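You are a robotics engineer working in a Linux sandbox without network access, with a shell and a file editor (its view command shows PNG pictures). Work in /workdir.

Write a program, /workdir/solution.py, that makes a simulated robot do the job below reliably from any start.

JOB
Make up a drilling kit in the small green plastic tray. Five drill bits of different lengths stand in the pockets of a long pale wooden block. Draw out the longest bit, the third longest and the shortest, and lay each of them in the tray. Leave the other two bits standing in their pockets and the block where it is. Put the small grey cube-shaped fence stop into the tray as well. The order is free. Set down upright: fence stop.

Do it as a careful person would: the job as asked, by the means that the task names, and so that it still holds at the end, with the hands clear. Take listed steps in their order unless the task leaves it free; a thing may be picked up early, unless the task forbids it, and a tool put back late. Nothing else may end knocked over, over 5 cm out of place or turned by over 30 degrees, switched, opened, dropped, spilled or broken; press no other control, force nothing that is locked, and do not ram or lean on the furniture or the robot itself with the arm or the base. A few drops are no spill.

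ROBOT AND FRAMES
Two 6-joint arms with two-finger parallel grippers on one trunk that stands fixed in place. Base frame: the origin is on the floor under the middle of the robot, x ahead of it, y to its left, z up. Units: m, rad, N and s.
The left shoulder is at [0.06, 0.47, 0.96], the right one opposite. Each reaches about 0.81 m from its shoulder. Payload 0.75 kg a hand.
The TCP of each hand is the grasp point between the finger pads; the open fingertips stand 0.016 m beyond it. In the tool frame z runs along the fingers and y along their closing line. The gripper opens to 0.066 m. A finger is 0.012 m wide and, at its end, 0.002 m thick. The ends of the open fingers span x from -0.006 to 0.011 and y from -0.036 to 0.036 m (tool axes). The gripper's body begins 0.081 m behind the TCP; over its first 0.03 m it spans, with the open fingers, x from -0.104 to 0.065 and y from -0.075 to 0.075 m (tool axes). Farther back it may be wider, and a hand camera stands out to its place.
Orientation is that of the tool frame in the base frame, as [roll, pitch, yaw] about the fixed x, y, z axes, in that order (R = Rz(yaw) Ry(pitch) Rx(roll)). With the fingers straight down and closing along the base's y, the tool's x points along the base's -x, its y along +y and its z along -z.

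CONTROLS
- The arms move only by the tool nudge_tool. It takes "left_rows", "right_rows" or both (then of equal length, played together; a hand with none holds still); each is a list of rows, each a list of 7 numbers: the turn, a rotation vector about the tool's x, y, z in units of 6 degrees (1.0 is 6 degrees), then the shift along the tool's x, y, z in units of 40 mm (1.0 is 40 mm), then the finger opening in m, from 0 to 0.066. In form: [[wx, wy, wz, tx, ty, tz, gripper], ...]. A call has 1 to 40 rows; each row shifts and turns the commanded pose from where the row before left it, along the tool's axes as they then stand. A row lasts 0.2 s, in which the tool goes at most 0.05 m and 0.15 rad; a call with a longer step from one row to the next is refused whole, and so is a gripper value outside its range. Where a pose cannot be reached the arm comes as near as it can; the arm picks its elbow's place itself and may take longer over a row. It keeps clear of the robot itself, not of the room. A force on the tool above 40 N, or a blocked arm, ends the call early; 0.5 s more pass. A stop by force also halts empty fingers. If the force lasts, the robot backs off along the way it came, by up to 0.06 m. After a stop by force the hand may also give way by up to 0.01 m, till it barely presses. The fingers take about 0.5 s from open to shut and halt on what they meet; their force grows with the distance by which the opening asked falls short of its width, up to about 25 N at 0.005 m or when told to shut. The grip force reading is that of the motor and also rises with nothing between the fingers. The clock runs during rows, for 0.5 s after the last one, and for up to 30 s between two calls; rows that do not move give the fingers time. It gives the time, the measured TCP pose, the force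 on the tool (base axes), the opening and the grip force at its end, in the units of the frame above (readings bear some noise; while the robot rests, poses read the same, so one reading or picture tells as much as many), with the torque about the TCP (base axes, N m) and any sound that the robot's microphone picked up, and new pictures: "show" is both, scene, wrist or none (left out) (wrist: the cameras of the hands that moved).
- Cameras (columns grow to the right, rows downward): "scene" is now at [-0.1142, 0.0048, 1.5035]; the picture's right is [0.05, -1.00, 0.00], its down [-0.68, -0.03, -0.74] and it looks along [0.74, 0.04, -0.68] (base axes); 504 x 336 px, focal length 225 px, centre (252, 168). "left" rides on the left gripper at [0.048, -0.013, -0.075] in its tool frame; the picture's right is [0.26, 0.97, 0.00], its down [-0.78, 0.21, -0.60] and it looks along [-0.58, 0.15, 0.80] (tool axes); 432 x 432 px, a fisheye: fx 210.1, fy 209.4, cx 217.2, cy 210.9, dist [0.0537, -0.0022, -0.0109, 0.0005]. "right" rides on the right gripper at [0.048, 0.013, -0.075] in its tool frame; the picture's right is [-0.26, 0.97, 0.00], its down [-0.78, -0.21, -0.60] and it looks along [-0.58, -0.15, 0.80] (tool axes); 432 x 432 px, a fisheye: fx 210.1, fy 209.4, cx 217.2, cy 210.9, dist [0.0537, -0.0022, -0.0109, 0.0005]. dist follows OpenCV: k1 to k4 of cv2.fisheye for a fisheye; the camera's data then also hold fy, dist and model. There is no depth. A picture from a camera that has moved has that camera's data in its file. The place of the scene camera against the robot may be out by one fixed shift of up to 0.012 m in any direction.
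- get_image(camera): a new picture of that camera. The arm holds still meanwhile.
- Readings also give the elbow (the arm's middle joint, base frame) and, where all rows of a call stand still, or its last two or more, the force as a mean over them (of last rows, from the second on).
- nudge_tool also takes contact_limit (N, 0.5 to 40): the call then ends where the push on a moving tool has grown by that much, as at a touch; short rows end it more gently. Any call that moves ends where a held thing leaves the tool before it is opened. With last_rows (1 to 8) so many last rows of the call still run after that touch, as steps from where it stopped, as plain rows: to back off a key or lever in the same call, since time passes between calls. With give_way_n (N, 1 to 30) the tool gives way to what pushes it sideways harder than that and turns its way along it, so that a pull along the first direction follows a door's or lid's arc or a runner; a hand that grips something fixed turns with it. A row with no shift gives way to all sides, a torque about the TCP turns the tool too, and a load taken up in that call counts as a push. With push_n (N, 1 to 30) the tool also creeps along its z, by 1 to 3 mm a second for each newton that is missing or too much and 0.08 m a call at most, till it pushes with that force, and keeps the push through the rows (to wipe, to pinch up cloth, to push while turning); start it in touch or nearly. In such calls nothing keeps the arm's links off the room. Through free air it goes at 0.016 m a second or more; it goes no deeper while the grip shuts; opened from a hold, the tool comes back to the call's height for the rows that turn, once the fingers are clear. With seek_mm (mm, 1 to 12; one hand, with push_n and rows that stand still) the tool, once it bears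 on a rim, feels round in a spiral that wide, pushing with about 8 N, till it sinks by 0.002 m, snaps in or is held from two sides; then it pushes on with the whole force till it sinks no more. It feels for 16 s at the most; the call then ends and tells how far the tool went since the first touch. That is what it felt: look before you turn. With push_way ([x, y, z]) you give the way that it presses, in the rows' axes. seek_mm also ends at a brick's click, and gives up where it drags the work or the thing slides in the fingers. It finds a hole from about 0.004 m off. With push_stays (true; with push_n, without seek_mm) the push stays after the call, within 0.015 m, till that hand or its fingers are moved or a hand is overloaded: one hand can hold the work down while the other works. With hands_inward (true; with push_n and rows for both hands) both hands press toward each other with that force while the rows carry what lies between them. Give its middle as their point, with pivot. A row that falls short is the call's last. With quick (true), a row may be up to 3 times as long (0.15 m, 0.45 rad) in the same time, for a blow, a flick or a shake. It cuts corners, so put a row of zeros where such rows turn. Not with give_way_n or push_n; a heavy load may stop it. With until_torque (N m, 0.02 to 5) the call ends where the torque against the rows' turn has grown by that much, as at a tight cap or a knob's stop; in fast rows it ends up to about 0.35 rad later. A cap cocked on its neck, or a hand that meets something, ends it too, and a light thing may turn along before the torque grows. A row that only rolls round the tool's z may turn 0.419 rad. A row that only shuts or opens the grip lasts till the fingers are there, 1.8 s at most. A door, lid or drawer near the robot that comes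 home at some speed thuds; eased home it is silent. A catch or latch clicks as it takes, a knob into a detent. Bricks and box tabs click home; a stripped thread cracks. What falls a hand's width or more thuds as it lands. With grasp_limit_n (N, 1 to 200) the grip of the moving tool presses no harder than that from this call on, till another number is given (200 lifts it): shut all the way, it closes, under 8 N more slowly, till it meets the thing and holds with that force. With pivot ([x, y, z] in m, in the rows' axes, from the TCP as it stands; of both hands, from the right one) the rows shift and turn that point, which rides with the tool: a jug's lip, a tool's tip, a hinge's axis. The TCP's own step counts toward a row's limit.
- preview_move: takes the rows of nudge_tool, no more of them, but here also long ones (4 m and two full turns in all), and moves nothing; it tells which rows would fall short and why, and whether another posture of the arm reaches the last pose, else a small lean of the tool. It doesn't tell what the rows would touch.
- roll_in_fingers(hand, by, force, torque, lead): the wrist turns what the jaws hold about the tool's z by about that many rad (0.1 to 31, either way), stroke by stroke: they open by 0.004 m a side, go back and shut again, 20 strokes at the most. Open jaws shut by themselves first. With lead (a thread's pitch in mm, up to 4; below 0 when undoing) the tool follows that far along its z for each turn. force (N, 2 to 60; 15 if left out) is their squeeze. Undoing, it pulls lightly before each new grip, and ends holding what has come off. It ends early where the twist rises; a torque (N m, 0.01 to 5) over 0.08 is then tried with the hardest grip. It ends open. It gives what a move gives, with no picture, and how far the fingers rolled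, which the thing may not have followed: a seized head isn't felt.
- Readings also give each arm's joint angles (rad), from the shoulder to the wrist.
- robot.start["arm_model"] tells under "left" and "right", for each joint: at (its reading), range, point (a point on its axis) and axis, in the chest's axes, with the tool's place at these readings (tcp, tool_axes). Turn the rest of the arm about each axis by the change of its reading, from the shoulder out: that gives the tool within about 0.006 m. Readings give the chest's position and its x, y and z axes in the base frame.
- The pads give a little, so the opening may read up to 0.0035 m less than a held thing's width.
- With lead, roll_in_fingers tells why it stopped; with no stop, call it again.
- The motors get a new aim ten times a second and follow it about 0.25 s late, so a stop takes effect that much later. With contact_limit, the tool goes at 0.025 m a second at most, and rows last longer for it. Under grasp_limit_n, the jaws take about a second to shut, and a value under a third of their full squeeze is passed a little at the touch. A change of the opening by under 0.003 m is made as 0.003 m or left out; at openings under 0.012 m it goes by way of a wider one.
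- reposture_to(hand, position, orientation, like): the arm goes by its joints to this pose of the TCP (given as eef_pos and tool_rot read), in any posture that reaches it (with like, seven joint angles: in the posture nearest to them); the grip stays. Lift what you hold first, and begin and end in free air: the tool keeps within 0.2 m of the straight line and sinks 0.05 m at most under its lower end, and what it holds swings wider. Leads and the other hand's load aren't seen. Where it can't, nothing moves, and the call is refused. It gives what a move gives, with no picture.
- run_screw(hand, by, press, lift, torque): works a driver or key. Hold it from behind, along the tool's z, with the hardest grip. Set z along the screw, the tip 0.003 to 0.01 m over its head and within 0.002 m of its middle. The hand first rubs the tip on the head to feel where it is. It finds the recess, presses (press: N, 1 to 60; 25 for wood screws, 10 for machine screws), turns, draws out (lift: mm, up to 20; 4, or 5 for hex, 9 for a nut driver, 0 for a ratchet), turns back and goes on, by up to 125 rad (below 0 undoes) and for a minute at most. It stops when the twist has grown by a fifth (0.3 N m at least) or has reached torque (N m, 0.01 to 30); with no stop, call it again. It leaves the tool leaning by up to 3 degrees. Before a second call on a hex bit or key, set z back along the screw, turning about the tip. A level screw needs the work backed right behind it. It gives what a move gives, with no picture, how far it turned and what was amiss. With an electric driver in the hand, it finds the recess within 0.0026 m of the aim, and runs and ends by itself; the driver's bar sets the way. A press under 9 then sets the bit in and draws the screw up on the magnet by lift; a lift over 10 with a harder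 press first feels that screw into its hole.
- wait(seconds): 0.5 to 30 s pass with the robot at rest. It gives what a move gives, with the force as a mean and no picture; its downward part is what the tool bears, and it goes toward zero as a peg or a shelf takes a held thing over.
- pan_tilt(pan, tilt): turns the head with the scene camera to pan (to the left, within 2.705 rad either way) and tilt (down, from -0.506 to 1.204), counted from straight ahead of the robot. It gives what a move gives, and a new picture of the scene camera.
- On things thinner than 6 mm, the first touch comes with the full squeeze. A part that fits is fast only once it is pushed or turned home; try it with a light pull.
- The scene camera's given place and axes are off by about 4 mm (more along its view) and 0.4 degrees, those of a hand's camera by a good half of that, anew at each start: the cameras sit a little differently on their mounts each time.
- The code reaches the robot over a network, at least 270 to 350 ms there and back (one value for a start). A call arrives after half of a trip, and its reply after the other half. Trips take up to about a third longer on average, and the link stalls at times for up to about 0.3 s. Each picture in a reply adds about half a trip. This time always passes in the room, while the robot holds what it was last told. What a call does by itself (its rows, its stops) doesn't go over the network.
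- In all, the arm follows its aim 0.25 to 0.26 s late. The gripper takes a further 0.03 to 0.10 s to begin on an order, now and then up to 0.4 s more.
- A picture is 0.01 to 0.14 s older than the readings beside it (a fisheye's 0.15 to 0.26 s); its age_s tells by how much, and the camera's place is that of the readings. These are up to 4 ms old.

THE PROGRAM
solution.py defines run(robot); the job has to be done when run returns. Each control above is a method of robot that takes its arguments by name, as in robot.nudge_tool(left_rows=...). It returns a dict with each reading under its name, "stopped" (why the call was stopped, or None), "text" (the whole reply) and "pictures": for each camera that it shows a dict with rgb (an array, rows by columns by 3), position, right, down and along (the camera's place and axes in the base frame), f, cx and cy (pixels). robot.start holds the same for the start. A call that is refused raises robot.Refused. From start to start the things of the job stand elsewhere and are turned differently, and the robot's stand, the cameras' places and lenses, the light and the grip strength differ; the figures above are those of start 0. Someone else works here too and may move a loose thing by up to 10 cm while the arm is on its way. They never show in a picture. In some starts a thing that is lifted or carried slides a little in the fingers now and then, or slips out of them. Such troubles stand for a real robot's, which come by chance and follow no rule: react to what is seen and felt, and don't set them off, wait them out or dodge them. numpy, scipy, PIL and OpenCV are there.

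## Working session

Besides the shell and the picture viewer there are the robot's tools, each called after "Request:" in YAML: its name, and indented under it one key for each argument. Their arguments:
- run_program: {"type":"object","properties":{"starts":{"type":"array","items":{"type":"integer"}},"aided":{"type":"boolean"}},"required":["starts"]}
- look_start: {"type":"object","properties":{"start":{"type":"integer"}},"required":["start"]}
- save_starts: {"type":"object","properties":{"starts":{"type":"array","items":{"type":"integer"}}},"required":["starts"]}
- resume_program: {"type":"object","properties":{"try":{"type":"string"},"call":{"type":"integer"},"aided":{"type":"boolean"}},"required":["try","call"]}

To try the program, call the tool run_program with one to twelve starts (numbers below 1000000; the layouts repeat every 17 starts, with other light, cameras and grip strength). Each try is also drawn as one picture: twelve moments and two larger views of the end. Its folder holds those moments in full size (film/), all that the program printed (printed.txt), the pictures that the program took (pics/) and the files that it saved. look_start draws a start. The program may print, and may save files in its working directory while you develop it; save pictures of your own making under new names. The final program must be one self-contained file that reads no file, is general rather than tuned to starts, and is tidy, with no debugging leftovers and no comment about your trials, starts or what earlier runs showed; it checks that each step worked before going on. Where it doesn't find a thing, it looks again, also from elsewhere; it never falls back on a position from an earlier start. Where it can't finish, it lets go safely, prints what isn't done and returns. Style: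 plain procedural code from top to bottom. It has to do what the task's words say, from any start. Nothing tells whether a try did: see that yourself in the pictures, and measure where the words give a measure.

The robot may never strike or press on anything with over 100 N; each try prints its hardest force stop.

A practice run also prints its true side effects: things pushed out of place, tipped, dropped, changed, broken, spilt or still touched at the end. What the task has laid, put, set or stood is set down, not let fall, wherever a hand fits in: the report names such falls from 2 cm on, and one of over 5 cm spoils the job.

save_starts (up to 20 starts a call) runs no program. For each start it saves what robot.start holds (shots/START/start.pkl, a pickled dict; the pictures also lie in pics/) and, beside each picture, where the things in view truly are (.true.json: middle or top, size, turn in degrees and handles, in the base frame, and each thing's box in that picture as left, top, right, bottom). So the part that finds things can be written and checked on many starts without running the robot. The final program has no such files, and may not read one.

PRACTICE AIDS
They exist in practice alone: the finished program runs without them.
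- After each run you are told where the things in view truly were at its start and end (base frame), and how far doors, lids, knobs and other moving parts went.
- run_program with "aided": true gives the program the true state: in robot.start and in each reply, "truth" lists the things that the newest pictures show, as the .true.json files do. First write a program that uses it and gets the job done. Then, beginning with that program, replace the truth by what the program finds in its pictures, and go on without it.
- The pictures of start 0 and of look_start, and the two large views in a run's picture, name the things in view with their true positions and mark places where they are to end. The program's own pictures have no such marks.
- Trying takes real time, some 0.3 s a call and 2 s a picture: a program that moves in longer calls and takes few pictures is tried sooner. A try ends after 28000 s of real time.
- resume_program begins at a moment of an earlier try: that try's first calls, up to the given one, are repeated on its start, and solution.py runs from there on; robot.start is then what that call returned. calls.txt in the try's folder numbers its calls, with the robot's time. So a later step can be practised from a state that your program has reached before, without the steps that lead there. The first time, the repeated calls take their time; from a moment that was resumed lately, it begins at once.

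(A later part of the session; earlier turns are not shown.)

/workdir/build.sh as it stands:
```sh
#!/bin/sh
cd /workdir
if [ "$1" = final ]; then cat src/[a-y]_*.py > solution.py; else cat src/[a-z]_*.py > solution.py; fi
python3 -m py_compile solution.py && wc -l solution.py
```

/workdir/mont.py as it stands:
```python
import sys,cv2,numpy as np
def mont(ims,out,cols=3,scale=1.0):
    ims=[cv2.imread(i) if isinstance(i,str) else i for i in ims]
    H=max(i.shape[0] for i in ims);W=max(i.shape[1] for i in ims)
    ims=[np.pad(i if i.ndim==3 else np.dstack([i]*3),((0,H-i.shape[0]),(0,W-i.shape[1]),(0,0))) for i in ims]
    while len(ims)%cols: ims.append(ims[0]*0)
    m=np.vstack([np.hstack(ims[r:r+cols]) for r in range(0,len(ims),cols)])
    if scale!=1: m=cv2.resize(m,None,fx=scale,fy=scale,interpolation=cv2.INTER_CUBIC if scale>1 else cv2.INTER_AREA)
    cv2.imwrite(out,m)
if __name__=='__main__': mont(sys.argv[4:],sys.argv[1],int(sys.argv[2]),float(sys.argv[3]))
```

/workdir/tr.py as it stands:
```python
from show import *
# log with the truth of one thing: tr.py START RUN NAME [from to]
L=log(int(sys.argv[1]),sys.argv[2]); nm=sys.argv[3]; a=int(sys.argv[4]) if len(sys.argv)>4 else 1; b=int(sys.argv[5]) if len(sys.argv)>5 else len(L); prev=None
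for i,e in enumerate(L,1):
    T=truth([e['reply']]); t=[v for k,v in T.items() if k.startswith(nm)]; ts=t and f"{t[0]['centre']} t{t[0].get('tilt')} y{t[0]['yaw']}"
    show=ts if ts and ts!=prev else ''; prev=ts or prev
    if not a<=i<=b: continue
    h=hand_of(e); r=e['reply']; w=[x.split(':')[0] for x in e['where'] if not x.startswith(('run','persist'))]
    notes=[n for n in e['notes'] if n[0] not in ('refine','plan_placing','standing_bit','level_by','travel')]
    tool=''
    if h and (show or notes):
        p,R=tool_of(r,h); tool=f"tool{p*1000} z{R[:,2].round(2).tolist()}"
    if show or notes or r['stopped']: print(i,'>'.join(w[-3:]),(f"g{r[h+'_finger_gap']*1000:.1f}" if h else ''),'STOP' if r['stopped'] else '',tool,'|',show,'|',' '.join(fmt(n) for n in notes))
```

Request:
run_program:
  starts: [0,1,2,3,4,5,6,7,9,10,13,14]
  aided: true

```text
start 0: the program ran to its end; ended at 256 s after 91 calls; force stops 0; side effects: acrylic stop tipped; acrylic stop was dropped, not set down; fence stop was let fall 7 cm into its place; picture: runs/043_start0/film.png
truly, at the start (base frame, m): 10 mm drill bit middle [0.502, 0.05, 0.924], turned -135.0 degrees; kit tray top [0.424, -0.099, 0.866], turned -45.0 degrees; fence stop middle [0.711, -0.198, 0.884], turned 57.0 degrees; kit tray middle [0.424, -0.099, 0.877], turned -45.0 degrees; 8 mm drill bit middle [0.523, 0.071, 0.918], turned -135.0 degrees; drill bit block middle [0.544, 0.092, 0.872], turned -135.0 degrees
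truly, at the end (base frame, m): 10 mm drill bit middle [0.502, 0.05, 0.924], turned -135.0 degrees; kit tray top [0.424, -0.099, 0.866], turned -45.0 degrees; 6 mm drill bit middle [0.544, 0.092, 0.912], turned -135.0 degrees; 4 mm drill bit middle [0.587, 0.134, 0.906], turned -135.0 degrees; fence stop middle [0.361, -0.087, 0.886], turned 32.0 degrees
drop at (0.0, 0.0)
[([0.361, -0.087, 0.886], 91, 32.0)]
Trouble: the fence stop has slipped out of the fingers.
Trouble: the fence stop cannot be gripped where it is.
Trouble: the fence stop cannot be gripped where it is.
Trouble: the fence stop cannot be gripped where it is.
Trouble: the fence stop cannot be gripped where it is.
Trouble: the fence stop cannot be gripped where it is.
Trouble: the fence stop cannot be gripped where it is.
Trouble: the fence stop cannot be gripped where it is.
Trouble: the fence stop cannot be gripped where it is.
Trouble: the fence stop cannot be gripped where it is.
['fence stop']
calls 91 pictures 18

start 1: the program ran to its end; ended at 1349 s after 403 calls; force stops 0; side effects: acrylic stop tipped; acrylic stop on the floor; acrylic stop was dropped, not set down; fence stop was let fall 86 cm into its place; picture: runs/043_start1/film.png
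truly, at the start (base frame, m): 10 mm drill bit middle [0.502, 0.05, 0.924], turned -135.0 degrees; kit tray top [0.424, -0.099, 0.866], turned -45.0 degrees; 6 mm drill bit middle [0.544, 0.092, 0.912], turned -135.0 degrees; fence stop middle [0.555, -0.269, 0.884], turned 45.0 degrees; kit tray middle [0.424, -0.099, 0.877], turned -45.0 degrees; 8 mm drill bit middle [0.523, 0.071, 0.918], turned -135.0 degrees; drill bit block middle [0.544, 0.092, 0.872], turned -135.0 degrees
truly, at the end (base frame, m): 10 mm drill bit middle [0.502, 0.05, 0.924], turned -135.0 degrees; kit tray top [0.425, -0.098, 0.866], turned -45.0 degrees; 4 mm drill bit middle [0.587, 0.134, 0.906], turned -135.0 degrees
Trouble: the fence stop is no longer where it was.
drop at (0.03, -0.115)
[([0.116, -0.235, 0.021], 90, 22.0)]
Trouble: the fence stop has slipped out of the fingers.
Trouble: something is in the way of the right hand.
Trouble: the fence stop is not to be found.
Trouble: the fence stop is not to be found.
Trouble: the fence stop is not to be found.
Trouble: the fence stop is not to be found.
Trouble: the fence stop is not to be found.
Trouble: the fence stop is not to be found.
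Trouble: the fence stop is not to be found.
Trouble: the fence stop is not to be found.
['fence stop']
calls 403 pictures 98

start 2: the program ran to its end; ended at 185 s after 77 calls; force stops 0; side effects: fence stop was let fall 4 cm into its place; picture: runs/043_start2/film.png
truly, at the start (base frame, m): 10 mm drill bit middle [0.573, 0.12, 0.924], turned -135.0 degrees; kit tray top [0.495, -0.028, 0.866], turned -45.0 degrees; fence stop middle [0.627, -0.211, 0.884], turned -32.0 degrees; kit tray middle [0.495, -0.028, 0.877], turned -45.0 degrees
truly, at the end (base frame, m): 10 mm drill bit middle [0.573, 0.12, 0.924], turned -135.0 degrees; kit tray top [0.495, -0.028, 0.866], turned -45.0 degrees; 6 mm drill bit middle [0.615, 0.163, 0.912], turned -135.0 degrees; 4 mm drill bit middle [0.658, 0.205, 0.906], turned -135.0 degrees; fence stop middle [0.517, -0.07, 0.887], turned 119.0 degrees
drop at (0.07, -0.04)
[([0.496, -0.045, 0.887], 69, -28.0)]
Trouble: the fence stop has slipped out of the fingers.
[]
calls 77 pictures 16

start 3: the program ran to its end; ended at 156 s after 65 calls; force stops 0; side effects: none; picture: runs/043_start3/film.png
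truly, at the start (base frame, m): 10 mm drill bit middle [0.502, 0.12, 0.924], turned -135.0 degrees; kit tray top [0.424, -0.028, 0.866], turned -45.0 degrees; 6 mm drill bit middle [0.544, 0.163, 0.912], turned -135.0 degrees; 4 mm drill bit middle [0.587, 0.205, 0.906], turned -135.0 degrees; fence stop middle [0.53, -0.159, 0.884], turned -6.0 degrees; kit tray middle [0.424, -0.028, 0.877], turned -45.0 degrees; 8 mm drill bit middle [0.523, 0.141, 0.918], turned -135.0 degrees; 5 mm drill bit middle [0.566, 0.184, 0.909], turned -135.0 degrees; drill bit block middle [0.544, 0.163, 0.872], turned -135.0 degrees
truly, at the end (base frame, m): 10 mm drill bit middle [0.502, 0.12, 0.924], turned -135.0 degrees; kit tray top [0.424, -0.028, 0.866], turned -45.0 degrees; 6 mm drill bit middle [0.544, 0.163, 0.912], turned -135.0 degrees; 4 mm drill bit middle [0.587, 0.205, 0.906], turned -135.0 degrees; fence stop middle [0.448, -0.079, 0.887], turned 28.0 degrees
drop at (0.07, -0.04)
[([0.468, -0.05, 0.887], 1, 48.0)]
Trouble: the fence stop has slipped out of the fingers.
[]
calls 65 pictures 13

start 4: the program ran to its end; ended at 183 s after 72 calls; force stops 0; side effects: none; picture: runs/043_start4/film.png
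truly, at the start (base frame, m): 10 mm drill bit middle [0.573, 0.12, 0.924], turned -135.0 degrees; kit tray top [0.495, -0.028, 0.866], turned -45.0 degrees; 6 mm drill bit middle [0.615, 0.163, 0.912], turned -135.0 degrees; 4 mm drill bit middle [0.658, 0.205, 0.906], turned -135.0 degrees; fence stop middle [0.582, -0.165, 0.884], turned -3.0 degrees; 8 mm drill bit middle [0.594, 0.142, 0.918], turned -135.0 degrees; kit tray middle [0.495, -0.028, 0.877], turned -45.0 degrees; drill bit block middle [0.615, 0.163, 0.872], turned -135.0 degrees; 5 mm drill bit middle [0.636, 0.184, 0.909], turned -135.0 degrees
truly, at the end (base frame, m): 10 mm drill bit middle [0.573, 0.12, 0.924], turned -135.0 degrees; kit tray top [0.495, -0.028, 0.866], turned -45.0 degrees; 6 mm drill bit middle [0.615, 0.163, 0.912], turned -135.0 degrees; 4 mm drill bit middle [0.658, 0.205, 0.906], turned -135.0 degrees; fence stop middle [0.519, -0.078, 0.887], turned 25.0 degrees
drop at (0.056, -0.026)
[([0.543, -0.047, 0.887], 1, 36.0)]
Trouble: the fence stop has slipped out of the fingers.
[]
calls 72 pictures 14

start 5: the program ran to its end; ended at 198 s after 82 calls; force stops 0; side effects: none; picture: runs/043_start5/film.png
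truly, at the start (base frame, m): 10 mm drill bit middle [0.502, 0.05, 0.924], turned -135.0 degrees; kit tray top [0.424, -0.099, 0.866], turned -45.0 degrees; 6 mm drill bit middle [0.544, 0.092, 0.912], turned -135.0 degrees; 4 mm drill bit middle [0.587, 0.134, 0.906], turned -135.0 degrees; fence stop middle [0.583, -0.305, 0.884], turned -52.0 degrees; kit tray middle [0.424, -0.099, 0.877], turned -45.0 degrees; 8 mm drill bit middle [0.523, 0.071, 0.918], turned -135.0 degrees; drill bit block middle [0.544, 0.092, 0.872], turned -135.0 degrees; 5 mm drill bit middle [0.566, 0.113, 0.909], turned -135.0 degrees
truly, at the end (base frame, m): 10 mm drill bit middle [0.502, 0.05, 0.924], turned -135.0 degrees; kit tray top [0.424, -0.099, 0.866], turned -45.0 degrees; 6 mm drill bit middle [0.544, 0.092, 0.912], turned -135.0 degrees; 4 mm drill bit middle [0.587, 0.134, 0.906], turned -135.0 degrees; fence stop middle [0.449, -0.145, 0.887], turned 116.0 degrees
Trouble: the fence stop is no longer where it was.
drop at (0.0, 0.0)
[([0.41, -0.072, 0.886], 69, -43.0)]
Trouble: the fence stop has slipped out of the fingers.
Trouble: it found no way there; nothing moved.
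Trouble: it found no way there; nothing moved.
[]
calls 80 pictures 16

start 6: the program ran to its end; ended at 207 s after 84 calls; force stops 0; side effects: acrylic stop tipped; picture: runs/043_start6/film.png
truly, at the start (base frame, m): 10 mm drill bit middle [0.467, 0.085, 0.924], turned -135.0 degrees; kit tray top [0.389, -0.064, 0.866], turned -45.0 degrees; 6 mm drill bit middle [0.509, 0.127, 0.912], turned -135.0 degrees; 4 mm drill bit middle [0.552, 0.17, 0.906], turned -135.0 degrees; fence stop middle [0.535, -0.165, 0.884], turned 139.0 degrees; kit tray middle [0.389, -0.063, 0.877], turned -45.0 degrees; 8 mm drill bit middle [0.488, 0.106, 0.918], turned -135.0 degrees; 5 mm drill bit middle [0.53, 0.149, 0.909], turned -135.0 degrees; drill bit block middle [0.509, 0.127, 0.872], turned -135.0 degrees
truly, at the end (base frame, m): 10 mm drill bit middle [0.467, 0.085, 0.924], turned -135.0 degrees; kit tray top [0.389, -0.063, 0.866], turned -45.0 degrees; 6 mm drill bit middle [0.509, 0.127, 0.912], turned -135.0 degrees; 4 mm drill bit middle [0.552, 0.17, 0.906], turned -135.0 degrees; fence stop middle [0.409, -0.104, 0.887], turned 129.0 degrees
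Trouble: the fence stop is no longer where it was.
drop at (0.0, 0.0)
[([0.382, -0.056, 0.886], 90, 140.0)]
Trouble: the fence stop has slipped out of the fingers.
[]
calls 84 pictures 17

start 7: the program ran to its end; ended at 77 s after 37 calls; force stops 0; side effects: fence stop was let fall 5 cm into its place; picture: runs/043_start7/film.png
truly, at the start (base frame, m): 10 mm drill bit middle [0.537, 0.085, 0.924], turned -135.0 degrees; kit tray top [0.46, -0.064, 0.866], turned -45.0 degrees; fence stop middle [0.608, -0.221, 0.884], turned -29.0 degrees; kit tray middle [0.459, -0.063, 0.877], turned -45.0 degrees
truly, at the end (base frame, m): 10 mm drill bit middle [0.537, 0.085, 0.924], turned -135.0 degrees; kit tray top [0.46, -0.064, 0.866], turned -45.0 degrees; 6 mm drill bit middle [0.58, 0.127, 0.912], turned -135.0 degrees; 4 mm drill bit middle [0.622, 0.17, 0.906], turned -135.0 degrees; fence stop middle [0.58, -0.198, 0.884], turned -33.0 degrees; kit tray middle [0.459, -0.063, 0.877], turned -45.0 degrees; cutting mat middle [0.802, -0.147, 0.861], turned -132.0 degrees; 8 mm drill bit middle [0.559, 0.106, 0.918], turned -135.0 degrees; drill bit block middle [0.58, 0.127, 0.872], turned -135.0 degrees; 5 mm drill bit middle [0.601, 0.149, 0.909], turned -135.0 degrees
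drop at (0.04, 0.03)
call 37 STOPPED stopped in row 6 (right hand): the held thing left the tool; the commanded pose is now the measured one ['persist:1551', 'drop:1612', 'carry_over:1300', 'travel:843']
Trouble: the fence stop has slipped out of the fingers.
Traceback (most recent call last):
  File "solution.py", line 1668, in run
    _run(_Robot(robot))
    ~~~~^^^^^^^^^^^^^^^
  File "solution.py", line 1617, in run
    persist(cell, drop)
    ~~~~~~~^^^^^^^^^^^^
  File "solution.py", line 1551, in persist
    return step(cell, *details)
  File "solution.py", line 1612, in drop
    spot = carry_over(cell, hand, [place])
  File "solution.py", line 1296, in carry_over
    spot = free_spot(cell, hand, places)
  File "solution.py", line 1283, in free_spot
    spot = first_spot(cell, hand, load, places)
  File "solution.py", line 1277, in first_spot
    return next(filter(None, (plan_placing(cell, hand, load, place) for place in places)), None)
  File "solution.py", line 1277, in <genexpr>
    return next(filter(None, (plan_placing(cell, hand, load, place) for place in places)), None)
                              ~~~~~~~~~~~~^^^^^^^^^^^^^^^^^^^^^^^^^
  File "solution.py", line 1655, in wrapped
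    out = inner(*a, **k)
  File "solution.py", line 1237, in plan_placing
    level, shape = tool_for((np.zeros(3), about_y(load['droop'])), load['held']), hand_points(load['opening'])
                                                  ~~~~^^^^^^^^^
TypeError: 'NoneType' object is not subscriptable
calls 37 pictures 8

start 9: the program ran to its end; ended at 201 s after 82 calls; force stops 0; side effects: none; picture: runs/043_start9/film.png
truly, at the start (base frame, m): 10 mm drill bit middle [0.467, 0.085, 0.924], turned -135.0 degrees; kit tray top [0.389, -0.064, 0.866], turned -45.0 degrees; 6 mm drill bit middle [0.509, 0.127, 0.912], turned -135.0 degrees; 4 mm drill bit middle [0.552, 0.17, 0.906], turned -135.0 degrees; fence stop middle [0.475, -0.226, 0.884], turned -97.0 degrees; kit tray middle [0.389, -0.063, 0.877], turned -45.0 degrees; 8 mm drill bit middle [0.488, 0.106, 0.918], turned -135.0 degrees; drill bit block middle [0.509, 0.127, 0.872], turned -135.0 degrees; 5 mm drill bit middle [0.53, 0.149, 0.909], turned -135.0 degrees
truly, at the end (base frame, m): 10 mm drill bit middle [0.467, 0.085, 0.924], turned -135.0 degrees; kit tray top [0.389, -0.064, 0.866], turned -45.0 degrees; 6 mm drill bit middle [0.509, 0.127, 0.912], turned -135.0 degrees; 4 mm drill bit middle [0.552, 0.17, 0.906], turned -135.0 degrees; fence stop middle [0.413, -0.11, 0.887], turned 120.0 degrees
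Trouble: the fence stop is no longer where it was.
drop at (0.0, 0.0)
[([0.374, -0.041, 0.886], 69, -38.0)]
Trouble: the fence stop has slipped out of the fingers.
[]
calls 82 pictures 17

start 10: the program ran to its end; ended at 250 s after 95 calls; force stops 0; side effects: acrylic stop tipped; acrylic stop was dropped, not set down; fence stop was let fall 6 cm into its place; picture: runs/043_start10/film.png
truly, at the start (base frame, m): 10 mm drill bit middle [0.573, 0.05, 0.924], turned -135.0 degrees; kit tray top [0.495, -0.099, 0.866], turned -45.0 degrees; 6 mm drill bit middle [0.615, 0.092, 0.912], turned -135.0 degrees; 4 mm drill bit middle [0.658, 0.134, 0.906], turned -135.0 degrees; fence stop middle [0.593, -0.247, 0.884], turned -11.0 degrees; kit tray middle [0.495, -0.099, 0.877], turned -45.0 degrees; 8 mm drill bit middle [0.594, 0.071, 0.918], turned -135.0 degrees; drill bit block middle [0.615, 0.092, 0.872], turned -135.0 degrees; 5 mm drill bit middle [0.636, 0.113, 0.909], turned -135.0 degrees
truly, at the end (base frame, m): 10 mm drill bit middle [0.573, 0.05, 0.924], turned -135.0 degrees; kit tray top [0.495, -0.099, 0.866], turned -45.0 degrees; 6 mm drill bit middle [0.615, 0.092, 0.912], turned -135.0 degrees; 4 mm drill bit middle [0.658, 0.134, 0.906], turned -135.0 degrees; fence stop middle [0.542, -0.125, 0.892], turned 138.0 degrees
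Trouble: the fence stop is no longer where it was.
drop at (0.04, 0.03)
[([0.542, -0.125, 0.892], 90, 138.0)]
Trouble: the fence stop has slipped out of the fingers.
Trouble: something is in the way of the right hand.
Trouble: something is in the way of the right hand.
Trouble: something is in the way of the right hand.
Trouble: the fence stop cannot be gripped where it is.
Trouble: the fence stop cannot be gripped where it is.
Trouble: the fence stop cannot be gripped where it is.
Trouble: the fence stop cannot be gripped where it is.
Trouble: the fence stop cannot be gripped where it is.
Trouble: the fence stop cannot be gripped where it is.
['fence stop']
calls 95 pictures 17

start 13: the program ran to its end; ended at 291 s after 129 calls; force stops 0; side effects: acrylic stop tipped; kit tray was pushed out of place; picture: runs/043_start13/film.png
truly, at the start (base frame, m): 10 mm drill bit middle [0.608, 0.085, 0.924], turned -135.0 degrees; kit tray top [0.53, -0.064, 0.866], turned -45.0 degrees; 6 mm drill bit middle [0.651, 0.127, 0.912], turned -135.0 degrees; 4 mm drill bit middle [0.693, 0.17, 0.906], turned -135.0 degrees; fence stop middle [0.66, -0.146, 0.884], turned 147.0 degrees; kit tray middle [0.53, -0.063, 0.877], turned -45.0 degrees; 8 mm drill bit middle [0.629, 0.106, 0.918], turned -135.0 degrees; drill bit block middle [0.651, 0.127, 0.872], turned -135.0 degrees
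truly, at the end (base frame, m): 10 mm drill bit middle [0.62, 0.105, 0.924], turned -135.0 degrees; kit tray top [0.59, -0.015, 0.866], turned -38.0 degrees; 6 mm drill bit middle [0.662, 0.148, 0.912], turned -135.0 degrees; 4 mm drill bit middle [0.705, 0.19, 0.906], turned -135.0 degrees; fence stop middle [0.611, -0.041, 0.887], turned 124.0 degrees
drop at (0.07, -0.04)
Trouble: something is in the way of the right hand.
Trouble: something is in the way of the right hand.
Trouble: something is in the way of the right hand.
Trouble: something is in the way of the right hand.
Trouble: something is in the way of the right hand.
Trouble: something is in the way of the right hand.
Trouble: something is in the way of the right hand.
Trouble: something is in the way of the right hand.
Trouble: something is in the way of the right hand.
[([0.517, -0.151, 0.881], 0, 125.0)]
Trouble: the fence stop has slipped out of the fingers.
call 90 STOPPED stopped in row 9 (right hand): the held thing left the tool; the commanded pose is now the measured one ['bring_each:1562', 'persist:1551', 'bring:1524', 'put_down:1331', 'carry_over:1300', 'travel:843']
Trouble: the fence stop has slipped out of the fingers.
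[]
calls 129 pictures 20

start 14: the program ran to its end; ended at 246 s after 104 calls; force stops 0; side effects: acrylic stop tipped; acrylic stop was dropped, not set down; fence stop was let fall 5 cm into its place; picture: runs/043_start14/film.png
truly, at the start (base frame, m): 10 mm drill bit middle [0.573, 0.05, 0.924], turned -135.0 degrees; kit tray top [0.495, -0.099, 0.866], turned -45.0 degrees; 6 mm drill bit middle [0.615, 0.092, 0.912], turned -135.0 degrees; 4 mm drill bit middle [0.658, 0.134, 0.906], turned -135.0 degrees; fence stop middle [0.614, -0.201, 0.884], turned -55.0 degrees; kit tray middle [0.495, -0.099, 0.877], turned -45.0 degrees; 8 mm drill bit middle [0.594, 0.071, 0.918], turned -135.0 degrees; drill bit block middle [0.615, 0.092, 0.872], turned -135.0 degrees; 5 mm drill bit middle [0.636, 0.113, 0.909], turned -135.0 degrees
truly, at the end (base frame, m): 10 mm drill bit middle [0.573, 0.05, 0.924], turned -135.0 degrees; kit tray top [0.497, -0.097, 0.866], turned -44.0 degrees; 6 mm drill bit middle [0.615, 0.092, 0.912], turned -135.0 degrees; 4 mm drill bit middle [0.658, 0.134, 0.906], turned -135.0 degrees; fence stop middle [0.524, -0.142, 0.887], turned -66.0 degrees
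Trouble: the fence stop is no longer where it was.
call 46 STOPPED stopped in row 7 (right hand): the held thing left the tool; the commanded pose is now the measured one ['persist:1551', 'take:1518', 'pick_up:1424', 'rise:875', 'move_to:857', 'travel:843']
Trouble: the fence stop has slipped out of the fingers.
drop at (0.04, 0.03)
[([0.491, -0.151, 0.887], 179, -45.0)]
Trouble: the fence stop has slipped out of the fingers.
Trouble: row 4 steps farther than a row can; nothing moved.
[]
calls 103 pictures 19
```

```bash
cd /workdir && for s in 2 6 14; do echo "== $s"; python3 tr.py $s 043 "fence stop" 36 200 | cut -c1-250; done
```

```text
== 2
36 drop>move_to>travel g49.2  tool[529.2 -83.9 959.5] z[0.73, 0.63, -0.28] | [0.511, -0.05, 0.936] t52 y-45.0 | 
37  g66.0  tool[529.4 -84.1 963. ] z[0.73, 0.63, -0.28] | [0.496, -0.045, 0.887] t69 y-28.0 | 
43 find_stop>look_at>look g66.0  tool[ 466.8 -125.8  997.5] z[0.42, 0.37, -0.83] |  | fit_stop[493.6 -68.  899.9]152,[26.  47.6]
48 find_stop>look_at>look g66.0  tool[ 438.  -104.4  995.3] z[0.39, 0.4, -0.83] |  | fit_stop[497.2 -66.6 898.9]155,[22.8 49.1] fit_tray[504.2 -30.8 862.6]-44,[ 0.2 -0.4] right_way_up[514.  -30.5 885.3]155,[-22.8 -49.1] plan_grip
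54 take>pick_up>look g66.0  tool[486.5 -78.2 950.7] z[0.28, 0.67, -0.69] |  | refit_stop[525.1 -38.3 891.2]152,[-26.1 -47.3]
59 take>pick_up>look g66.0  tool[492.8 -84.8 956.6] z[0.34, 0.63, -0.7] |  | refit_stop[524.2 -38.7 891.2]152,[-25.4 -47.6]
61 pick_up>grasp>set_gap g49.2  tool[502.7 -64.8 905.8] z[0.32, 0.64, -0.7] | [0.494, -0.043, 0.887] t69 y-27.0 | 
62 rise>move_to>travel g49.2  tool[501.9 -65.6 954.5] z[0.31, 0.63, -0.71] | [0.496, -0.045, 0.935] t68 y-28.0 | 
63 rise>move_to>travel g49.2  tool[501.9 -65.3 960.5] z[0.31, 0.63, -0.71] | [0.496, -0.044, 0.941] t69 y-28.0 | 
64 take>pick_up>look g49.2  tool[502.2 -65.2 961.4] z[0.31, 0.64, -0.7] | [0.497, -0.044, 0.942] t69 y-28.0 | refit_stop[522.8 -39.  945.5]152,[-25.7 -47.7] fit_held_stop[522.8 -39.  945.5]152,[-25.7 -47.7]
65 put_down>carry_over>travel g49.2  tool[514.1 -81.8 960.8] z[0.33, 0.24, -0.91] | [0.52, -0.07, 0.944] t2 y118.0 | 
66 put_down>see_tray>look g49.2  tool[514.1 -81.5 961.1] z[0.33, 0.24, -0.91] |  | refit_stop[525.8 -80.2 922.8]-59,[0. 0.] fit_held_stop[525.8 -80.2 922.8]-59,[0. 0.] fit_tray[503.8 -34.6 859.6]-44,[-0.1  0. ]
67 set_down>move_to>travel g49.2  tool[511.6 -84.2 910.2] z[0.34, 0.22, -0.91] | [0.517, -0.071, 0.893] t3 y118.0 | 
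68 set_down>touch_down>travel g49.2  tool[512.6 -83.  904.6] z[0.35, 0.23, -0.91] | [0.517, -0.07, 0.888] t2 y119.0 | 
69 put_down>set_down>set_gap g60.2  tool[510.1 -85.4 898.8] z[0.34, 0.23, -0.91] | [0.517, -0.07, 0.887] t1 y119.0 | 
75 find_stop>look_at>look g66.0  tool[ 456.7 -135.8  995.5] z[0.42, 0.38, -0.83] |  | fit_stop[521.7 -77.9 869.8]-62,[0. 0.] fit_tray[503.  -31.8 864. ]-43,[ 0.8 -0.2]
== 6
41 take>pick_up>look g66.0  tool[ 459.3 -239.9  952.2] z[0.24, 0.27, -0.93] |  | refit_stop[ 482.1 -226.3  866.8]-47,[0. 0.]
43 pick_up>grasp>set_gap g49.2  tool[ 467.3 -231.8  897.6] z[0.25, 0.27, -0.93] | [0.469, -0.222, 0.884] t0 y134.0 | 
44 rise>move_to>travel g49.2  tool[ 467.2 -231.8  947.3] z[0.25, 0.27, -0.93] | [0.469, -0.222, 0.934] t0 y134.0 | 
45 take>pick_up>look g49.2  tool[ 467.7 -231.5  947.6] z[0.25, 0.27, -0.93] | [0.469, -0.222, 0.935] t0 y134.0 | refit_stop[ 482.3 -226.1  916.2]-48,[0. 0.] fit_held_stop[ 482.3 -226.1  916.2]-48,[0. 0.]
46 drop>carry_over>travel g49.2  tool[394.  -70.6 957.6] z[-0.06, 0.38, -0.92] | [0.391, -0.058, 0.941] t2 y180.0 | 
47 drop>move_to>travel g49.2  tool[406.8 -61.  979. ] z[0.62, 0.7, -0.34] | [0.395, -0.045, 0.959] t42 y142.0 | 
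49  g66.0  tool[406.8 -60.5 981.6] z[0.62, 0.71, -0.34] | [0.382, -0.056, 0.886] t90 y140.0 | 
55 find_stop>look_at>look g66.0  tool[ 349.2 -123.9  987.3] z[0.33, 0.4, -0.86] |  | fit_stop[407.2 -44.8 895.3]139,[-35.2 -40.2] fit_tray[404.5 -62.8 862.4]-46,[0.7 0.7] right_way_up[381.4 -74.3 880.2]139,[35.2 40.2] plan_grip
61 take>pick_up>look g66.0  tool[395.  -57.2 961.6] z[-0.09, -0.11, -0.99] |  | refit_stop[385.5 -67.7 876.3]139,[34.1 40.6]
63 take>pick_up>look g66.0  tool[398.  -50.6 957. ] z[-0.05, -0.11, -0.99] |  | refit_stop[385.7 -68.2 876.3]139,[34. 41.]
66 rise>move_to>travel g49.6  tool[376.  -78.6 945.4] z[-0.05, -0.14, -0.99] | [0.362, -0.082, 0.936] t89 y140.0 | 
67 rise>move_to>travel g49.6  tool[375.6 -78.6 951.9] z[-0.05, -0.13, -0.99] | [0.361, -0.082, 0.942] t90 y140.0 | 
68 take>pick_up>look g49.6  tool[375.5 -78.7 952.2] z[-0.05, -0.13, -0.99] |  | refit_stop None fit_held_stop None
69 put_down>carry_over>travel g49.6  tool[ 423.9 -113.   972.4] z[0.78, 0.48, -0.39] | [0.402, -0.1, 0.946] t158 y129.0 | 
70 put_down>see_tray>look g49.4  tool[ 424.6 -113.2  973.5] z[0.78, 0.48, -0.39] | [0.403, -0.1, 0.947] t158 y129.0 | refit_stop[ 420. -105.  933.]129,[0. 0.] fit_held_stop[ 420. -105.  933.]129,[0. 0.] fit_tray[405.2 -70.1 863.3]-46,[ 0.3 -0.3]
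71 set_down>move_to>travel g49.4  tool[ 429.7 -115.   923.3] z[0.77, 0.51, -0.37] | [0.408, -0.104, 0.894] t159 y130.0 | 
72 set_down>move_to>travel g49.4  tool[ 429.9 -115.9  922.9] z[0.78, 0.51, -0.37] | [0.409, -0.104, 0.894] t159 y130.0 | 
74 set_down>move_to>travel g49.4  tool[ 430.1 -116.   922.6] z[0.78, 0.51, -0.37] | [0.409, -0.104, 0.893] t160 y130.0 | 
75 set_down>touch_down>travel g49.4  tool[ 431.5 -114.6  922. ] z[0.78, 0.51, -0.35] | [0.41, -0.103, 0.893] t161 y129.0 | 
76 put_down>set_down>set_gap g60.4  tool[ 429.5 -117.3  904.4] z[0.77, 0.5, -0.39] | [0.409, -0.104, 0.887] t179 y129.0 | 
82 find_stop>look_at>look g66.0  tool[ 359.1 -175.6  991.5] z[0.37, 0.37, -0.85] |  | fit_stop[ 424.2 -105.6  865.9]-51,[0. 0.] fit_tray[404.6 -64.9 858.9]-46,[0.6 1.3]
== 14
37 find_stop>look_at>look g66.1  tool[ 474.9 -295.1  993.5] z[0.5, 0.2, -0.84] |  | fit_stop[ 557.2 -259.3  865.2]-42,[0. 0.] fit_tray[514.1 -88.  861. ]-46,[-0.4  0.4] plan_grip
43 take>pick_up>look g66.1  tool[ 539.8 -274.2  956.6] z[0.25, 0.3, -0.92] |  | refit_stop[ 556.1 -261.3  863.3]-42,[0. 0.]
46 rise>move_to>travel g0.0 STOP tool[ 546.7 -266.2  951.1] z[0.24, 0.29, -0.93] | [0.541, -0.268, 0.884] t0 y-40.0 | 
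51 find_stop>look_at>look g65.9  tool[ 474.  -295.9  993.5] z[0.5, 0.2, -0.84] |  | fit_stop[ 552.2 -259.6  864.1]-41,[0. 0.] fit_tray[510.  -91.2 863.6]-46,[-0.2  0.7] plan_grip
57 take>pick_up>look g65.9  tool[ 535.3 -275.1  955.2] z[0.24, 0.3, -0.92] |  | refit_stop[ 551.2 -261.2  863.3]-41,[0. 0.]
59 pick_up>grasp>set_gap g49.3  tool[ 541.1 -265.5  898.7] z[0.24, 0.31, -0.92] | [0.54, -0.267, 0.884] t0 y-41.0 | 
60 rise>move_to>travel g49.3  tool[ 540.3 -265.5  946.9] z[0.23, 0.3, -0.93] | [0.539, -0.267, 0.932] t1 y-40.0 | 
61 rise>move_to>travel g49.3  tool[ 541.1 -265.3  954.6] z[0.25, 0.3, -0.92] | [0.54, -0.267, 0.94] t0 y-41.0 | 
62 take>pick_up>look g49.3  tool[ 541.1 -265.4  954.7] z[0.25, 0.3, -0.92] |  | refit_stop[ 550.2 -260.4  918.2]-42,[0. 0.] fit_held_stop[ 550.2 -260.4  918.2]-42,[0. 0.]
63 drop>carry_over>travel g49.3  tool[ 549.5 -109.9  962.2] z[0.31, 0.22, -0.92] | [0.547, -0.109, 0.947] t1 y-50.0 | 
64 drop>move_to>travel g49.3  tool[549.2 -99.7 971.9] z[0.52, 0.85, -0.1] | [0.566, -0.098, 0.969] t89 y120.0 | 
65 drop>move_to>travel g49.3  tool[ 556.  -101.3  976.5] z[0.74, 0.57, -0.34] | [0.561, -0.101, 0.957] t44 y-51.0 | 
66  g66.1  tool[ 556.4 -100.7  980.3] z[0.75, 0.57, -0.34] | [0.491, -0.151, 0.887] t179 y-45.0 | 
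74 find_stop>look_at>look g66.1  tool[ 493.4 -151.9  994.1] z[0.44, 0.31, -0.84] |  | fit_stop[ 494.7 -147.6  865.9]-45,[0. 0.]
79 find_stop>look_at>look g66.1  tool[ 424.3 -201.8  994.3] z[0.44, 0.31, -0.84] |  | fit_stop[ 498.2 -147.1  866.3]-46,[0. 0.] fit_tray[507.9 -88.5 862.6]-45,[0.1 0.5] plan_grip
85 take>pick_up>look g66.1  tool[ 481.8 -164.5  962.4] z[0.28, 0.26, -0.93] |  | refit_stop[ 495.2 -147.9  865.7]-46,[0. 0.]
87 pick_up>grasp>set_gap g49.3  tool[ 488.  -155.   905.9] z[0.27, 0.27, -0.92] | [0.49, -0.151, 0.887] t179 y-44.0 | 
88 rise>move_to>travel g49.3  tool[ 487.8 -156.   955.1] z[0.27, 0.26, -0.93] | [0.489, -0.151, 0.936] t179 y-44.0 | 
89 take>pick_up>look g49.3  tool[ 488.  -155.8  955.7] z[0.27, 0.26, -0.93] | [0.49, -0.151, 0.937] t179 y-44.0 | refit_stop[ 494.4 -148.3  915. ]-45,[0. 0.] fit_held_stop[ 494.4 -148.3  915. ]-45,[0. 0.]
90 put_down>carry_over>travel g49.3  tool[ 522.8 -148.6  965.9] z[0.37, 0.14, -0.92] | [0.525, -0.145, 0.946] t179 y-64.0 | 
91 put_down>see_tray>look g49.3  tool[ 522.7 -148.6  965.4] z[0.36, 0.14, -0.92] | [0.525, -0.145, 0.946] t178 y-64.0 | refit_stop[ 529.3 -140.5  925. ]-65,[0. 0.] fit_held_stop[ 529.3 -140.5  925. ]-65,[0. 0.] fit_tray[509.  -88.6 858.9]-47,[-0.7  1
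92 set_down>move_to>travel g49.3  tool[ 521.9 -146.5  915.7] z[0.38, 0.11, -0.92] | [0.524, -0.143, 0.896] t177 y-66.0 | 
93 set_down>move_to>travel g49.3  tool[ 520.5 -146.7  912.3] z[0.38, 0.1, -0.92] | [0.523, -0.143, 0.892] t177 y-66.0 | 
94 set_down>touch_down>travel g49.3  tool[ 521.8 -145.6  907.9] z[0.39, 0.11, -0.92] | [0.524, -0.142, 0.888] t177 y-66.0 | 
95 put_down>set_down>set_gap g60.3  tool[ 520.8 -145.7  904.3] z[0.38, 0.11, -0.92] | [0.524, -0.142, 0.887] t179 y-66.0 | 
101 find_stop>look_at>look g66.1  tool[ 456.1 -193.3  992.7] z[0.45, 0.3, -0.84] |  | fit_stop[ 531.  -134.   867.5]-70,[0. 0.] fit_tray[508.6 -84.8 865. ]-47,[ 0.8 -0.9]
```

```bash
cd /workdir && ./build.sh final && awk 'length>120{print FILENAME": "FNR": "length}' solution.py; cp solution.py old/solution_v8_final.py; rm -rf old/src_v8; cp -r src old/src_v8; md5sum solution.py; grep -c "z_dev\|_LOG" solution.py
```

```text
1601 solution.py
f361f7fdcd6d876351d684d9b37ede8b  solution.py
0
```

Request:
run_program:
  starts: [1027,1028,1029,1030,1031,1032,1033,1034,1035,1036,1037,1038]
  aided: false

```text
start 1027: the program ran to its end; ended at 382 s after 175 calls; force stops 0; side effects: none; picture: runs/044_start1027/film.png
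truly, at the start (base frame, m): 10 mm drill bit middle [0.537, 0.085, 0.924], turned -135.0 degrees; kit tray top [0.46, -0.064, 0.866], turned -45.0 degrees; 6 mm drill bit middle [0.58, 0.127, 0.912], turned -135.0 degrees; 4 mm drill bit middle [0.622, 0.17, 0.906], turned -135.0 degrees; fence stop middle [0.608, -0.221, 0.884], turned -29.0 degrees; kit tray middle [0.459, -0.063, 0.877], turned -45.0 degrees; 8 mm drill bit middle [0.559, 0.106, 0.918], turned -135.0 degrees; 5 mm drill bit middle [0.601, 0.149, 0.909], turned -135.0 degrees; drill bit block middle [0.58, 0.127, 0.872], turned -135.0 degrees
truly, at the end (base frame, m): 10 mm drill bit middle [0.475, -0.03, 0.87], turned 50.0 degrees; kit tray top [0.46, -0.063, 0.866], turned -45.0 degrees; 6 mm drill bit middle [0.449, -0.04, 0.869], turned 56.0 degrees; 4 mm drill bit middle [0.42, -0.056, 0.868], turned 46.0 degrees; fence stop middle [0.473, -0.113, 0.887], turned -50.0 degrees
The kit is made up.

start 1028: the program ran to its end; ended at 387 s after 169 calls; force stops 0; side effects: none; picture: runs/044_start1028/film.png
truly, at the start (base frame, m): 10 mm drill bit middle [0.537, 0.014, 0.924], turned -135.0 degrees; kit tray top [0.46, -0.134, 0.866], turned -45.0 degrees; fence stop middle [0.658, -0.178, 0.884], turned -105.0 degrees; kit tray middle [0.459, -0.134, 0.877], turned -45.0 degrees; 8 mm drill bit middle [0.559, 0.035, 0.918], turned -135.0 degrees; drill bit block middle [0.58, 0.057, 0.872], turned -135.0 degrees
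truly, at the end (base frame, m): 10 mm drill bit middle [0.479, -0.105, 0.87], turned 50.0 degrees; kit tray top [0.46, -0.134, 0.866], turned -45.0 degrees; 6 mm drill bit middle [0.443, -0.111, 0.869], turned 45.0 degrees; 4 mm drill bit middle [0.417, -0.126, 0.868], turned 44.0 degrees; fence stop middle [0.477, -0.182, 0.887], turned -61.0 degrees
The kit is made up.

start 1029: the program ran to its end; ended at 381 s after 167 calls; force stops 0; side effects: none; picture: runs/044_start1029/film.png
truly, at the start (base frame, m): 10 mm drill bit middle [0.467, 0.085, 0.924], turned -135.0 degrees; kit tray top [0.389, -0.064, 0.866], turned -45.0 degrees; 6 mm drill bit middle [0.509, 0.127, 0.912], turned -135.0 degrees; 4 mm drill bit middle [0.552, 0.17, 0.906], turned -135.0 degrees; fence stop middle [0.475, -0.226, 0.884], turned -97.0 degrees; kit tray middle [0.389, -0.063, 0.877], turned -45.0 degrees; 8 mm drill bit middle [0.488, 0.106, 0.918], turned -135.0 degrees; drill bit block middle [0.509, 0.127, 0.872], turned -135.0 degrees; 5 mm drill bit middle [0.53, 0.149, 0.909], turned -135.0 degrees
truly, at the end (base frame, m): 10 mm drill bit middle [0.402, -0.035, 0.87], turned 50.0 degrees; kit tray top [0.389, -0.064, 0.866], turned -45.0 degrees; 6 mm drill bit middle [0.369, -0.043, 0.869], turned 44.0 degrees; 4 mm drill bit middle [0.349, -0.061, 0.869], turned 39.0 degrees; fence stop middle [0.417, -0.115, 0.888], turned 50.0 degrees
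The kit is made up.

start 1030: the program ran to its end; ended at 394 s after 181 calls; force stops 0; side effects: none; picture: runs/044_start1030/film.png
truly, at the start (base frame, m): 10 mm drill bit middle [0.573, 0.05, 0.924], turned -135.0 degrees; kit tray top [0.495, -0.099, 0.866], turned -45.0 degrees; 6 mm drill bit middle [0.615, 0.092, 0.912], turned -135.0 degrees; 4 mm drill bit middle [0.658, 0.134, 0.906], turned -135.0 degrees; fence stop middle [0.593, -0.247, 0.884], turned -11.0 degrees; kit tray middle [0.495, -0.099, 0.877], turned -45.0 degrees; 8 mm drill bit middle [0.594, 0.071, 0.918], turned -135.0 degrees; drill bit block middle [0.615, 0.092, 0.872], turned -135.0 degrees; 5 mm drill bit middle [0.636, 0.113, 0.909], turned -135.0 degrees
truly, at the end (base frame, m): 10 mm drill bit middle [0.507, -0.07, 0.87], turned 50.0 degrees; kit tray top [0.495, -0.099, 0.866], turned -45.0 degrees; 6 mm drill bit middle [0.476, -0.073, 0.869], turned 55.0 degrees; 4 mm drill bit middle [0.45, -0.093, 0.868], turned 45.0 degrees; fence stop middle [0.519, -0.151, 0.887], turned 25.0 degrees
The kit is made up.

start 1031: the program ran to its end; ended at 396 s after 171 calls; force stops 0; side effects: none; picture: runs/044_start1031/film.png
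truly, at the start (base frame, m): 10 mm drill bit middle [0.502, 0.05, 0.924], turned -135.0 degrees; kit tray top [0.424, -0.099, 0.866], turned -45.0 degrees; 6 mm drill bit middle [0.544, 0.092, 0.912], turned -135.0 degrees; fence stop middle [0.664, -0.124, 0.884], turned -25.0 degrees; kit tray middle [0.424, -0.099, 0.877], turned -45.0 degrees; 8 mm drill bit middle [0.523, 0.071, 0.918], turned -135.0 degrees; drill bit block middle [0.544, 0.092, 0.872], turned -135.0 degrees
truly, at the end (base frame, m): 10 mm drill bit middle [0.44, -0.067, 0.87], turned 50.0 degrees; kit tray top [0.424, -0.099, 0.866], turned -45.0 degrees; 6 mm drill bit middle [0.406, -0.074, 0.869], turned 45.0 degrees; 4 mm drill bit middle [0.383, -0.09, 0.868], turned 45.0 degrees; fence stop middle [0.444, -0.146, 0.887], turned -63.0 degrees
The kit is made up.

start 1032: the program ran to its end; ended at 383 s after 163 calls; force stops 0; side effects: none; picture: runs/044_start1032/film.png
truly, at the start (base frame, m): 10 mm drill bit middle [0.467, 0.014, 0.924], turned -135.0 degrees; kit tray top [0.389, -0.134, 0.866], turned -45.0 degrees; fence stop middle [0.67, -0.139, 0.884], turned 126.0 degrees; kit tray middle [0.389, -0.134, 0.877], turned -45.0 degrees; 8 mm drill bit middle [0.488, 0.035, 0.918], turned -135.0 degrees; drill bit block middle [0.509, 0.057, 0.872], turned -135.0 degrees
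truly, at the end (base frame, m): 10 mm drill bit middle [0.405, -0.104, 0.87], turned 50.0 degrees; kit tray top [0.389, -0.134, 0.866], turned -45.0 degrees; 6 mm drill bit middle [0.371, -0.113, 0.869], turned 45.0 degrees; 4 mm drill bit middle [0.348, -0.129, 0.868], turned 40.0 degrees; fence stop middle [0.412, -0.179, 0.887], turned 120.0 degrees
The kit is made up.

start 1033: the program ran to its end; ended at 432 s after 192 calls; force stops 0; side effects: none; picture: runs/044_start1033/film.png
truly, at the start (base frame, m): 10 mm drill bit middle [0.608, 0.085, 0.924], turned -135.0 degrees; kit tray top [0.53, -0.064, 0.866], turned -45.0 degrees; fence stop middle [0.66, -0.146, 0.884], turned 147.0 degrees; kit tray middle [0.53, -0.063, 0.877], turned -45.0 degrees; 8 mm drill bit middle [0.629, 0.106, 0.918], turned -135.0 degrees
truly, at the end (base frame, m): 10 mm drill bit middle [0.546, -0.032, 0.87], turned 59.0 degrees; kit tray top [0.53, -0.064, 0.866], turned -45.0 degrees; 6 mm drill bit middle [0.509, -0.043, 0.869], turned 55.0 degrees; 4 mm drill bit middle [0.485, -0.058, 0.868], turned 54.0 degrees; fence stop middle [0.559, -0.107, 0.887], turned 121.0 degrees
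The kit is made up.

start 1034: the program ran to its end; ended at 400 s after 182 calls; force stops 0; side effects: none; picture: runs/044_start1034/film.png
truly, at the start (base frame, m): 10 mm drill bit middle [0.573, 0.05, 0.924], turned -135.0 degrees; kit tray top [0.495, -0.099, 0.866], turned -45.0 degrees; 6 mm drill bit middle [0.615, 0.092, 0.912], turned -135.0 degrees; 4 mm drill bit middle [0.658, 0.134, 0.906], turned -135.0 degrees; fence stop middle [0.614, -0.201, 0.884], turned -55.0 degrees; kit tray middle [0.495, -0.099, 0.877], turned -45.0 degrees; 8 mm drill bit middle [0.594, 0.071, 0.918], turned -135.0 degrees; drill bit block middle [0.615, 0.092, 0.872], turned -135.0 degrees; 5 mm drill bit middle [0.636, 0.113, 0.909], turned -135.0 degrees
truly, at the end (base frame, m): 10 mm drill bit middle [0.517, -0.072, 0.87], turned 50.0 degrees; kit tray top [0.495, -0.099, 0.866], turned -45.0 degrees; 6 mm drill bit middle [0.477, -0.073, 0.869], turned 50.0 degrees; 4 mm drill bit middle [0.448, -0.092, 0.868], turned 45.0 degrees; fence stop middle [0.514, -0.147, 0.887], turned -62.0 degrees
The kit is made up.

start 1035: the program ran to its end; ended at 368 s after 167 calls; force stops 0; side effects: none; picture: runs/044_start1035/film.png
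truly, at the start (base frame, m): 10 mm drill bit middle [0.502, 0.12, 0.924], turned -135.0 degrees; kit tray top [0.424, -0.028, 0.866], turned -45.0 degrees; 6 mm drill bit middle [0.544, 0.163, 0.912], turned -135.0 degrees; 4 mm drill bit middle [0.587, 0.205, 0.906], turned -135.0 degrees; fence stop middle [0.575, -0.131, 0.884], turned 154.0 degrees; 8 mm drill bit middle [0.523, 0.142, 0.918], turned -135.0 degrees; kit tray middle [0.424, -0.028, 0.877], turned -45.0 degrees; 5 mm drill bit middle [0.566, 0.184, 0.909], turned -135.0 degrees; drill bit block middle [0.544, 0.163, 0.872], turned -135.0 degrees
truly, at the end (base frame, m): 10 mm drill bit middle [0.438, 0.004, 0.87], turned 49.0 degrees; kit tray top [0.424, -0.028, 0.866], turned -45.0 degrees; 6 mm drill bit middle [0.406, -0.001, 0.869], turned 55.0 degrees; 4 mm drill bit middle [0.383, -0.02, 0.868], turned 44.0 degrees; fence stop middle [0.448, -0.07, 0.887], turned 118.0 degrees
The kit is made up.

start 1036: the program ran to its end; ended at 412 s after 184 calls; force stops 0; side effects: none; picture: runs/044_start1036/film.png
truly, at the start (base frame, m): 10 mm drill bit middle [0.573, 0.05, 0.924], turned -135.0 degrees; kit tray top [0.495, -0.099, 0.866], turned -45.0 degrees; 6 mm drill bit middle [0.615, 0.092, 0.912], turned -135.0 degrees; 4 mm drill bit middle [0.658, 0.134, 0.906], turned -135.0 degrees; fence stop middle [0.635, -0.158, 0.884], turned -47.0 degrees; kit tray middle [0.495, -0.099, 0.877], turned -45.0 degrees; 8 mm drill bit middle [0.594, 0.071, 0.918], turned -135.0 degrees; drill bit block middle [0.615, 0.092, 0.872], turned -135.0 degrees; 5 mm drill bit middle [0.636, 0.113, 0.909], turned -135.0 degrees
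truly, at the end (base frame, m): 10 mm drill bit middle [0.516, -0.069, 0.87], turned 50.0 degrees; kit tray top [0.495, -0.099, 0.866], turned -45.0 degrees; 6 mm drill bit middle [0.477, -0.077, 0.869], turned 50.0 degrees; 4 mm drill bit middle [0.45, -0.092, 0.868], turned 50.0 degrees; fence stop middle [0.515, -0.149, 0.887], turned -62.0 degrees
The kit is made up.

start 1037: the program ran to its end; ended at 385 s after 168 calls; force stops 0; side effects: none; picture: runs/044_start1037/film.png
truly, at the start (base frame, m): 10 mm drill bit middle [0.502, 0.05, 0.924], turned -135.0 degrees; kit tray top [0.424, -0.099, 0.866], turned -45.0 degrees; 6 mm drill bit middle [0.544, 0.092, 0.912], turned -135.0 degrees; fence stop middle [0.711, -0.198, 0.884], turned 57.0 degrees; kit tray middle [0.424, -0.099, 0.877], turned -45.0 degrees; 8 mm drill bit middle [0.523, 0.071, 0.918], turned -135.0 degrees; drill bit block middle [0.544, 0.092, 0.872], turned -135.0 degrees
truly, at the end (base frame, m): 10 mm drill bit middle [0.439, -0.067, 0.87], turned 50.0 degrees; kit tray top [0.424, -0.099, 0.866], turned -45.0 degrees; 6 mm drill bit middle [0.405, -0.075, 0.869], turned 45.0 degrees; 4 mm drill bit middle [0.388, -0.1, 0.869], turned 40.0 degrees; fence stop middle [0.452, -0.15, 0.888], turned 36.0 degrees
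The kit is made up.

start 1038: the program ran to its end; ended at 372 s after 167 calls; force stops 0; side effects: none; picture: runs/044_start1038/film.png
truly, at the start (base frame, m): 10 mm drill bit middle [0.502, 0.05, 0.924], turned -135.0 degrees; kit tray top [0.424, -0.099, 0.866], turned -45.0 degrees; fence stop middle [0.555, -0.269, 0.884], turned 45.0 degrees; kit tray middle [0.424, -0.099, 0.877], turned -45.0 degrees; 8 mm drill bit middle [0.523, 0.071, 0.918], turned -135.0 degrees; drill bit block middle [0.544, 0.092, 0.872], turned -135.0 degrees; 5 mm drill bit middle [0.566, 0.113, 0.909], turned -135.0 degrees
truly, at the end (base frame, m): 10 mm drill bit middle [0.44, -0.069, 0.87], turned 50.0 degrees; kit tray top [0.424, -0.099, 0.866], turned -45.0 degrees; 6 mm drill bit middle [0.411, -0.079, 0.869], turned 50.0 degrees; 4 mm drill bit middle [0.385, -0.097, 0.869], turned 40.0 degrees; fence stop middle [0.449, -0.15, 0.887], turned 130.0 degrees
The kit is made up.
```

```bash
cd /workdir && cat fin.py; ls runs/044_start1027/pics | tail -8; python3 fin.py 044; md5sum solution.py runs/044_start1027/solution.py; cat runs/044_*/printed.txt | sort | uniq -c
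```

```text
import sys,glob,cv2,numpy as np
from mont import mont
ims=[]
for d in sorted(glob.glob(f'runs/{sys.argv[1]}_start*')):
    P=sorted(p for p in glob.glob(d+'/pics/*.png') if 'scene' not in p)
    for p in P[-2:]:
        im=cv2.imread(p)[:260,20:412].copy(); cv2.putText(im,d.split('start')[1],(4,250),0,.6,(0,255,255),2); ims.append(im)
mont(ims,'my/m.png',4,1.0)
186_left.json
186_left.png
200_left.json
200_left.png
205_left.json
205_left.png
211_left.json
211_left.png
f361f7fdcd6d876351d684d9b37ede8b  solution.py
f361f7fdcd6d876351d684d9b37ede8b  runs/044_start1027/solution.py
     12 The kit is made up.
```

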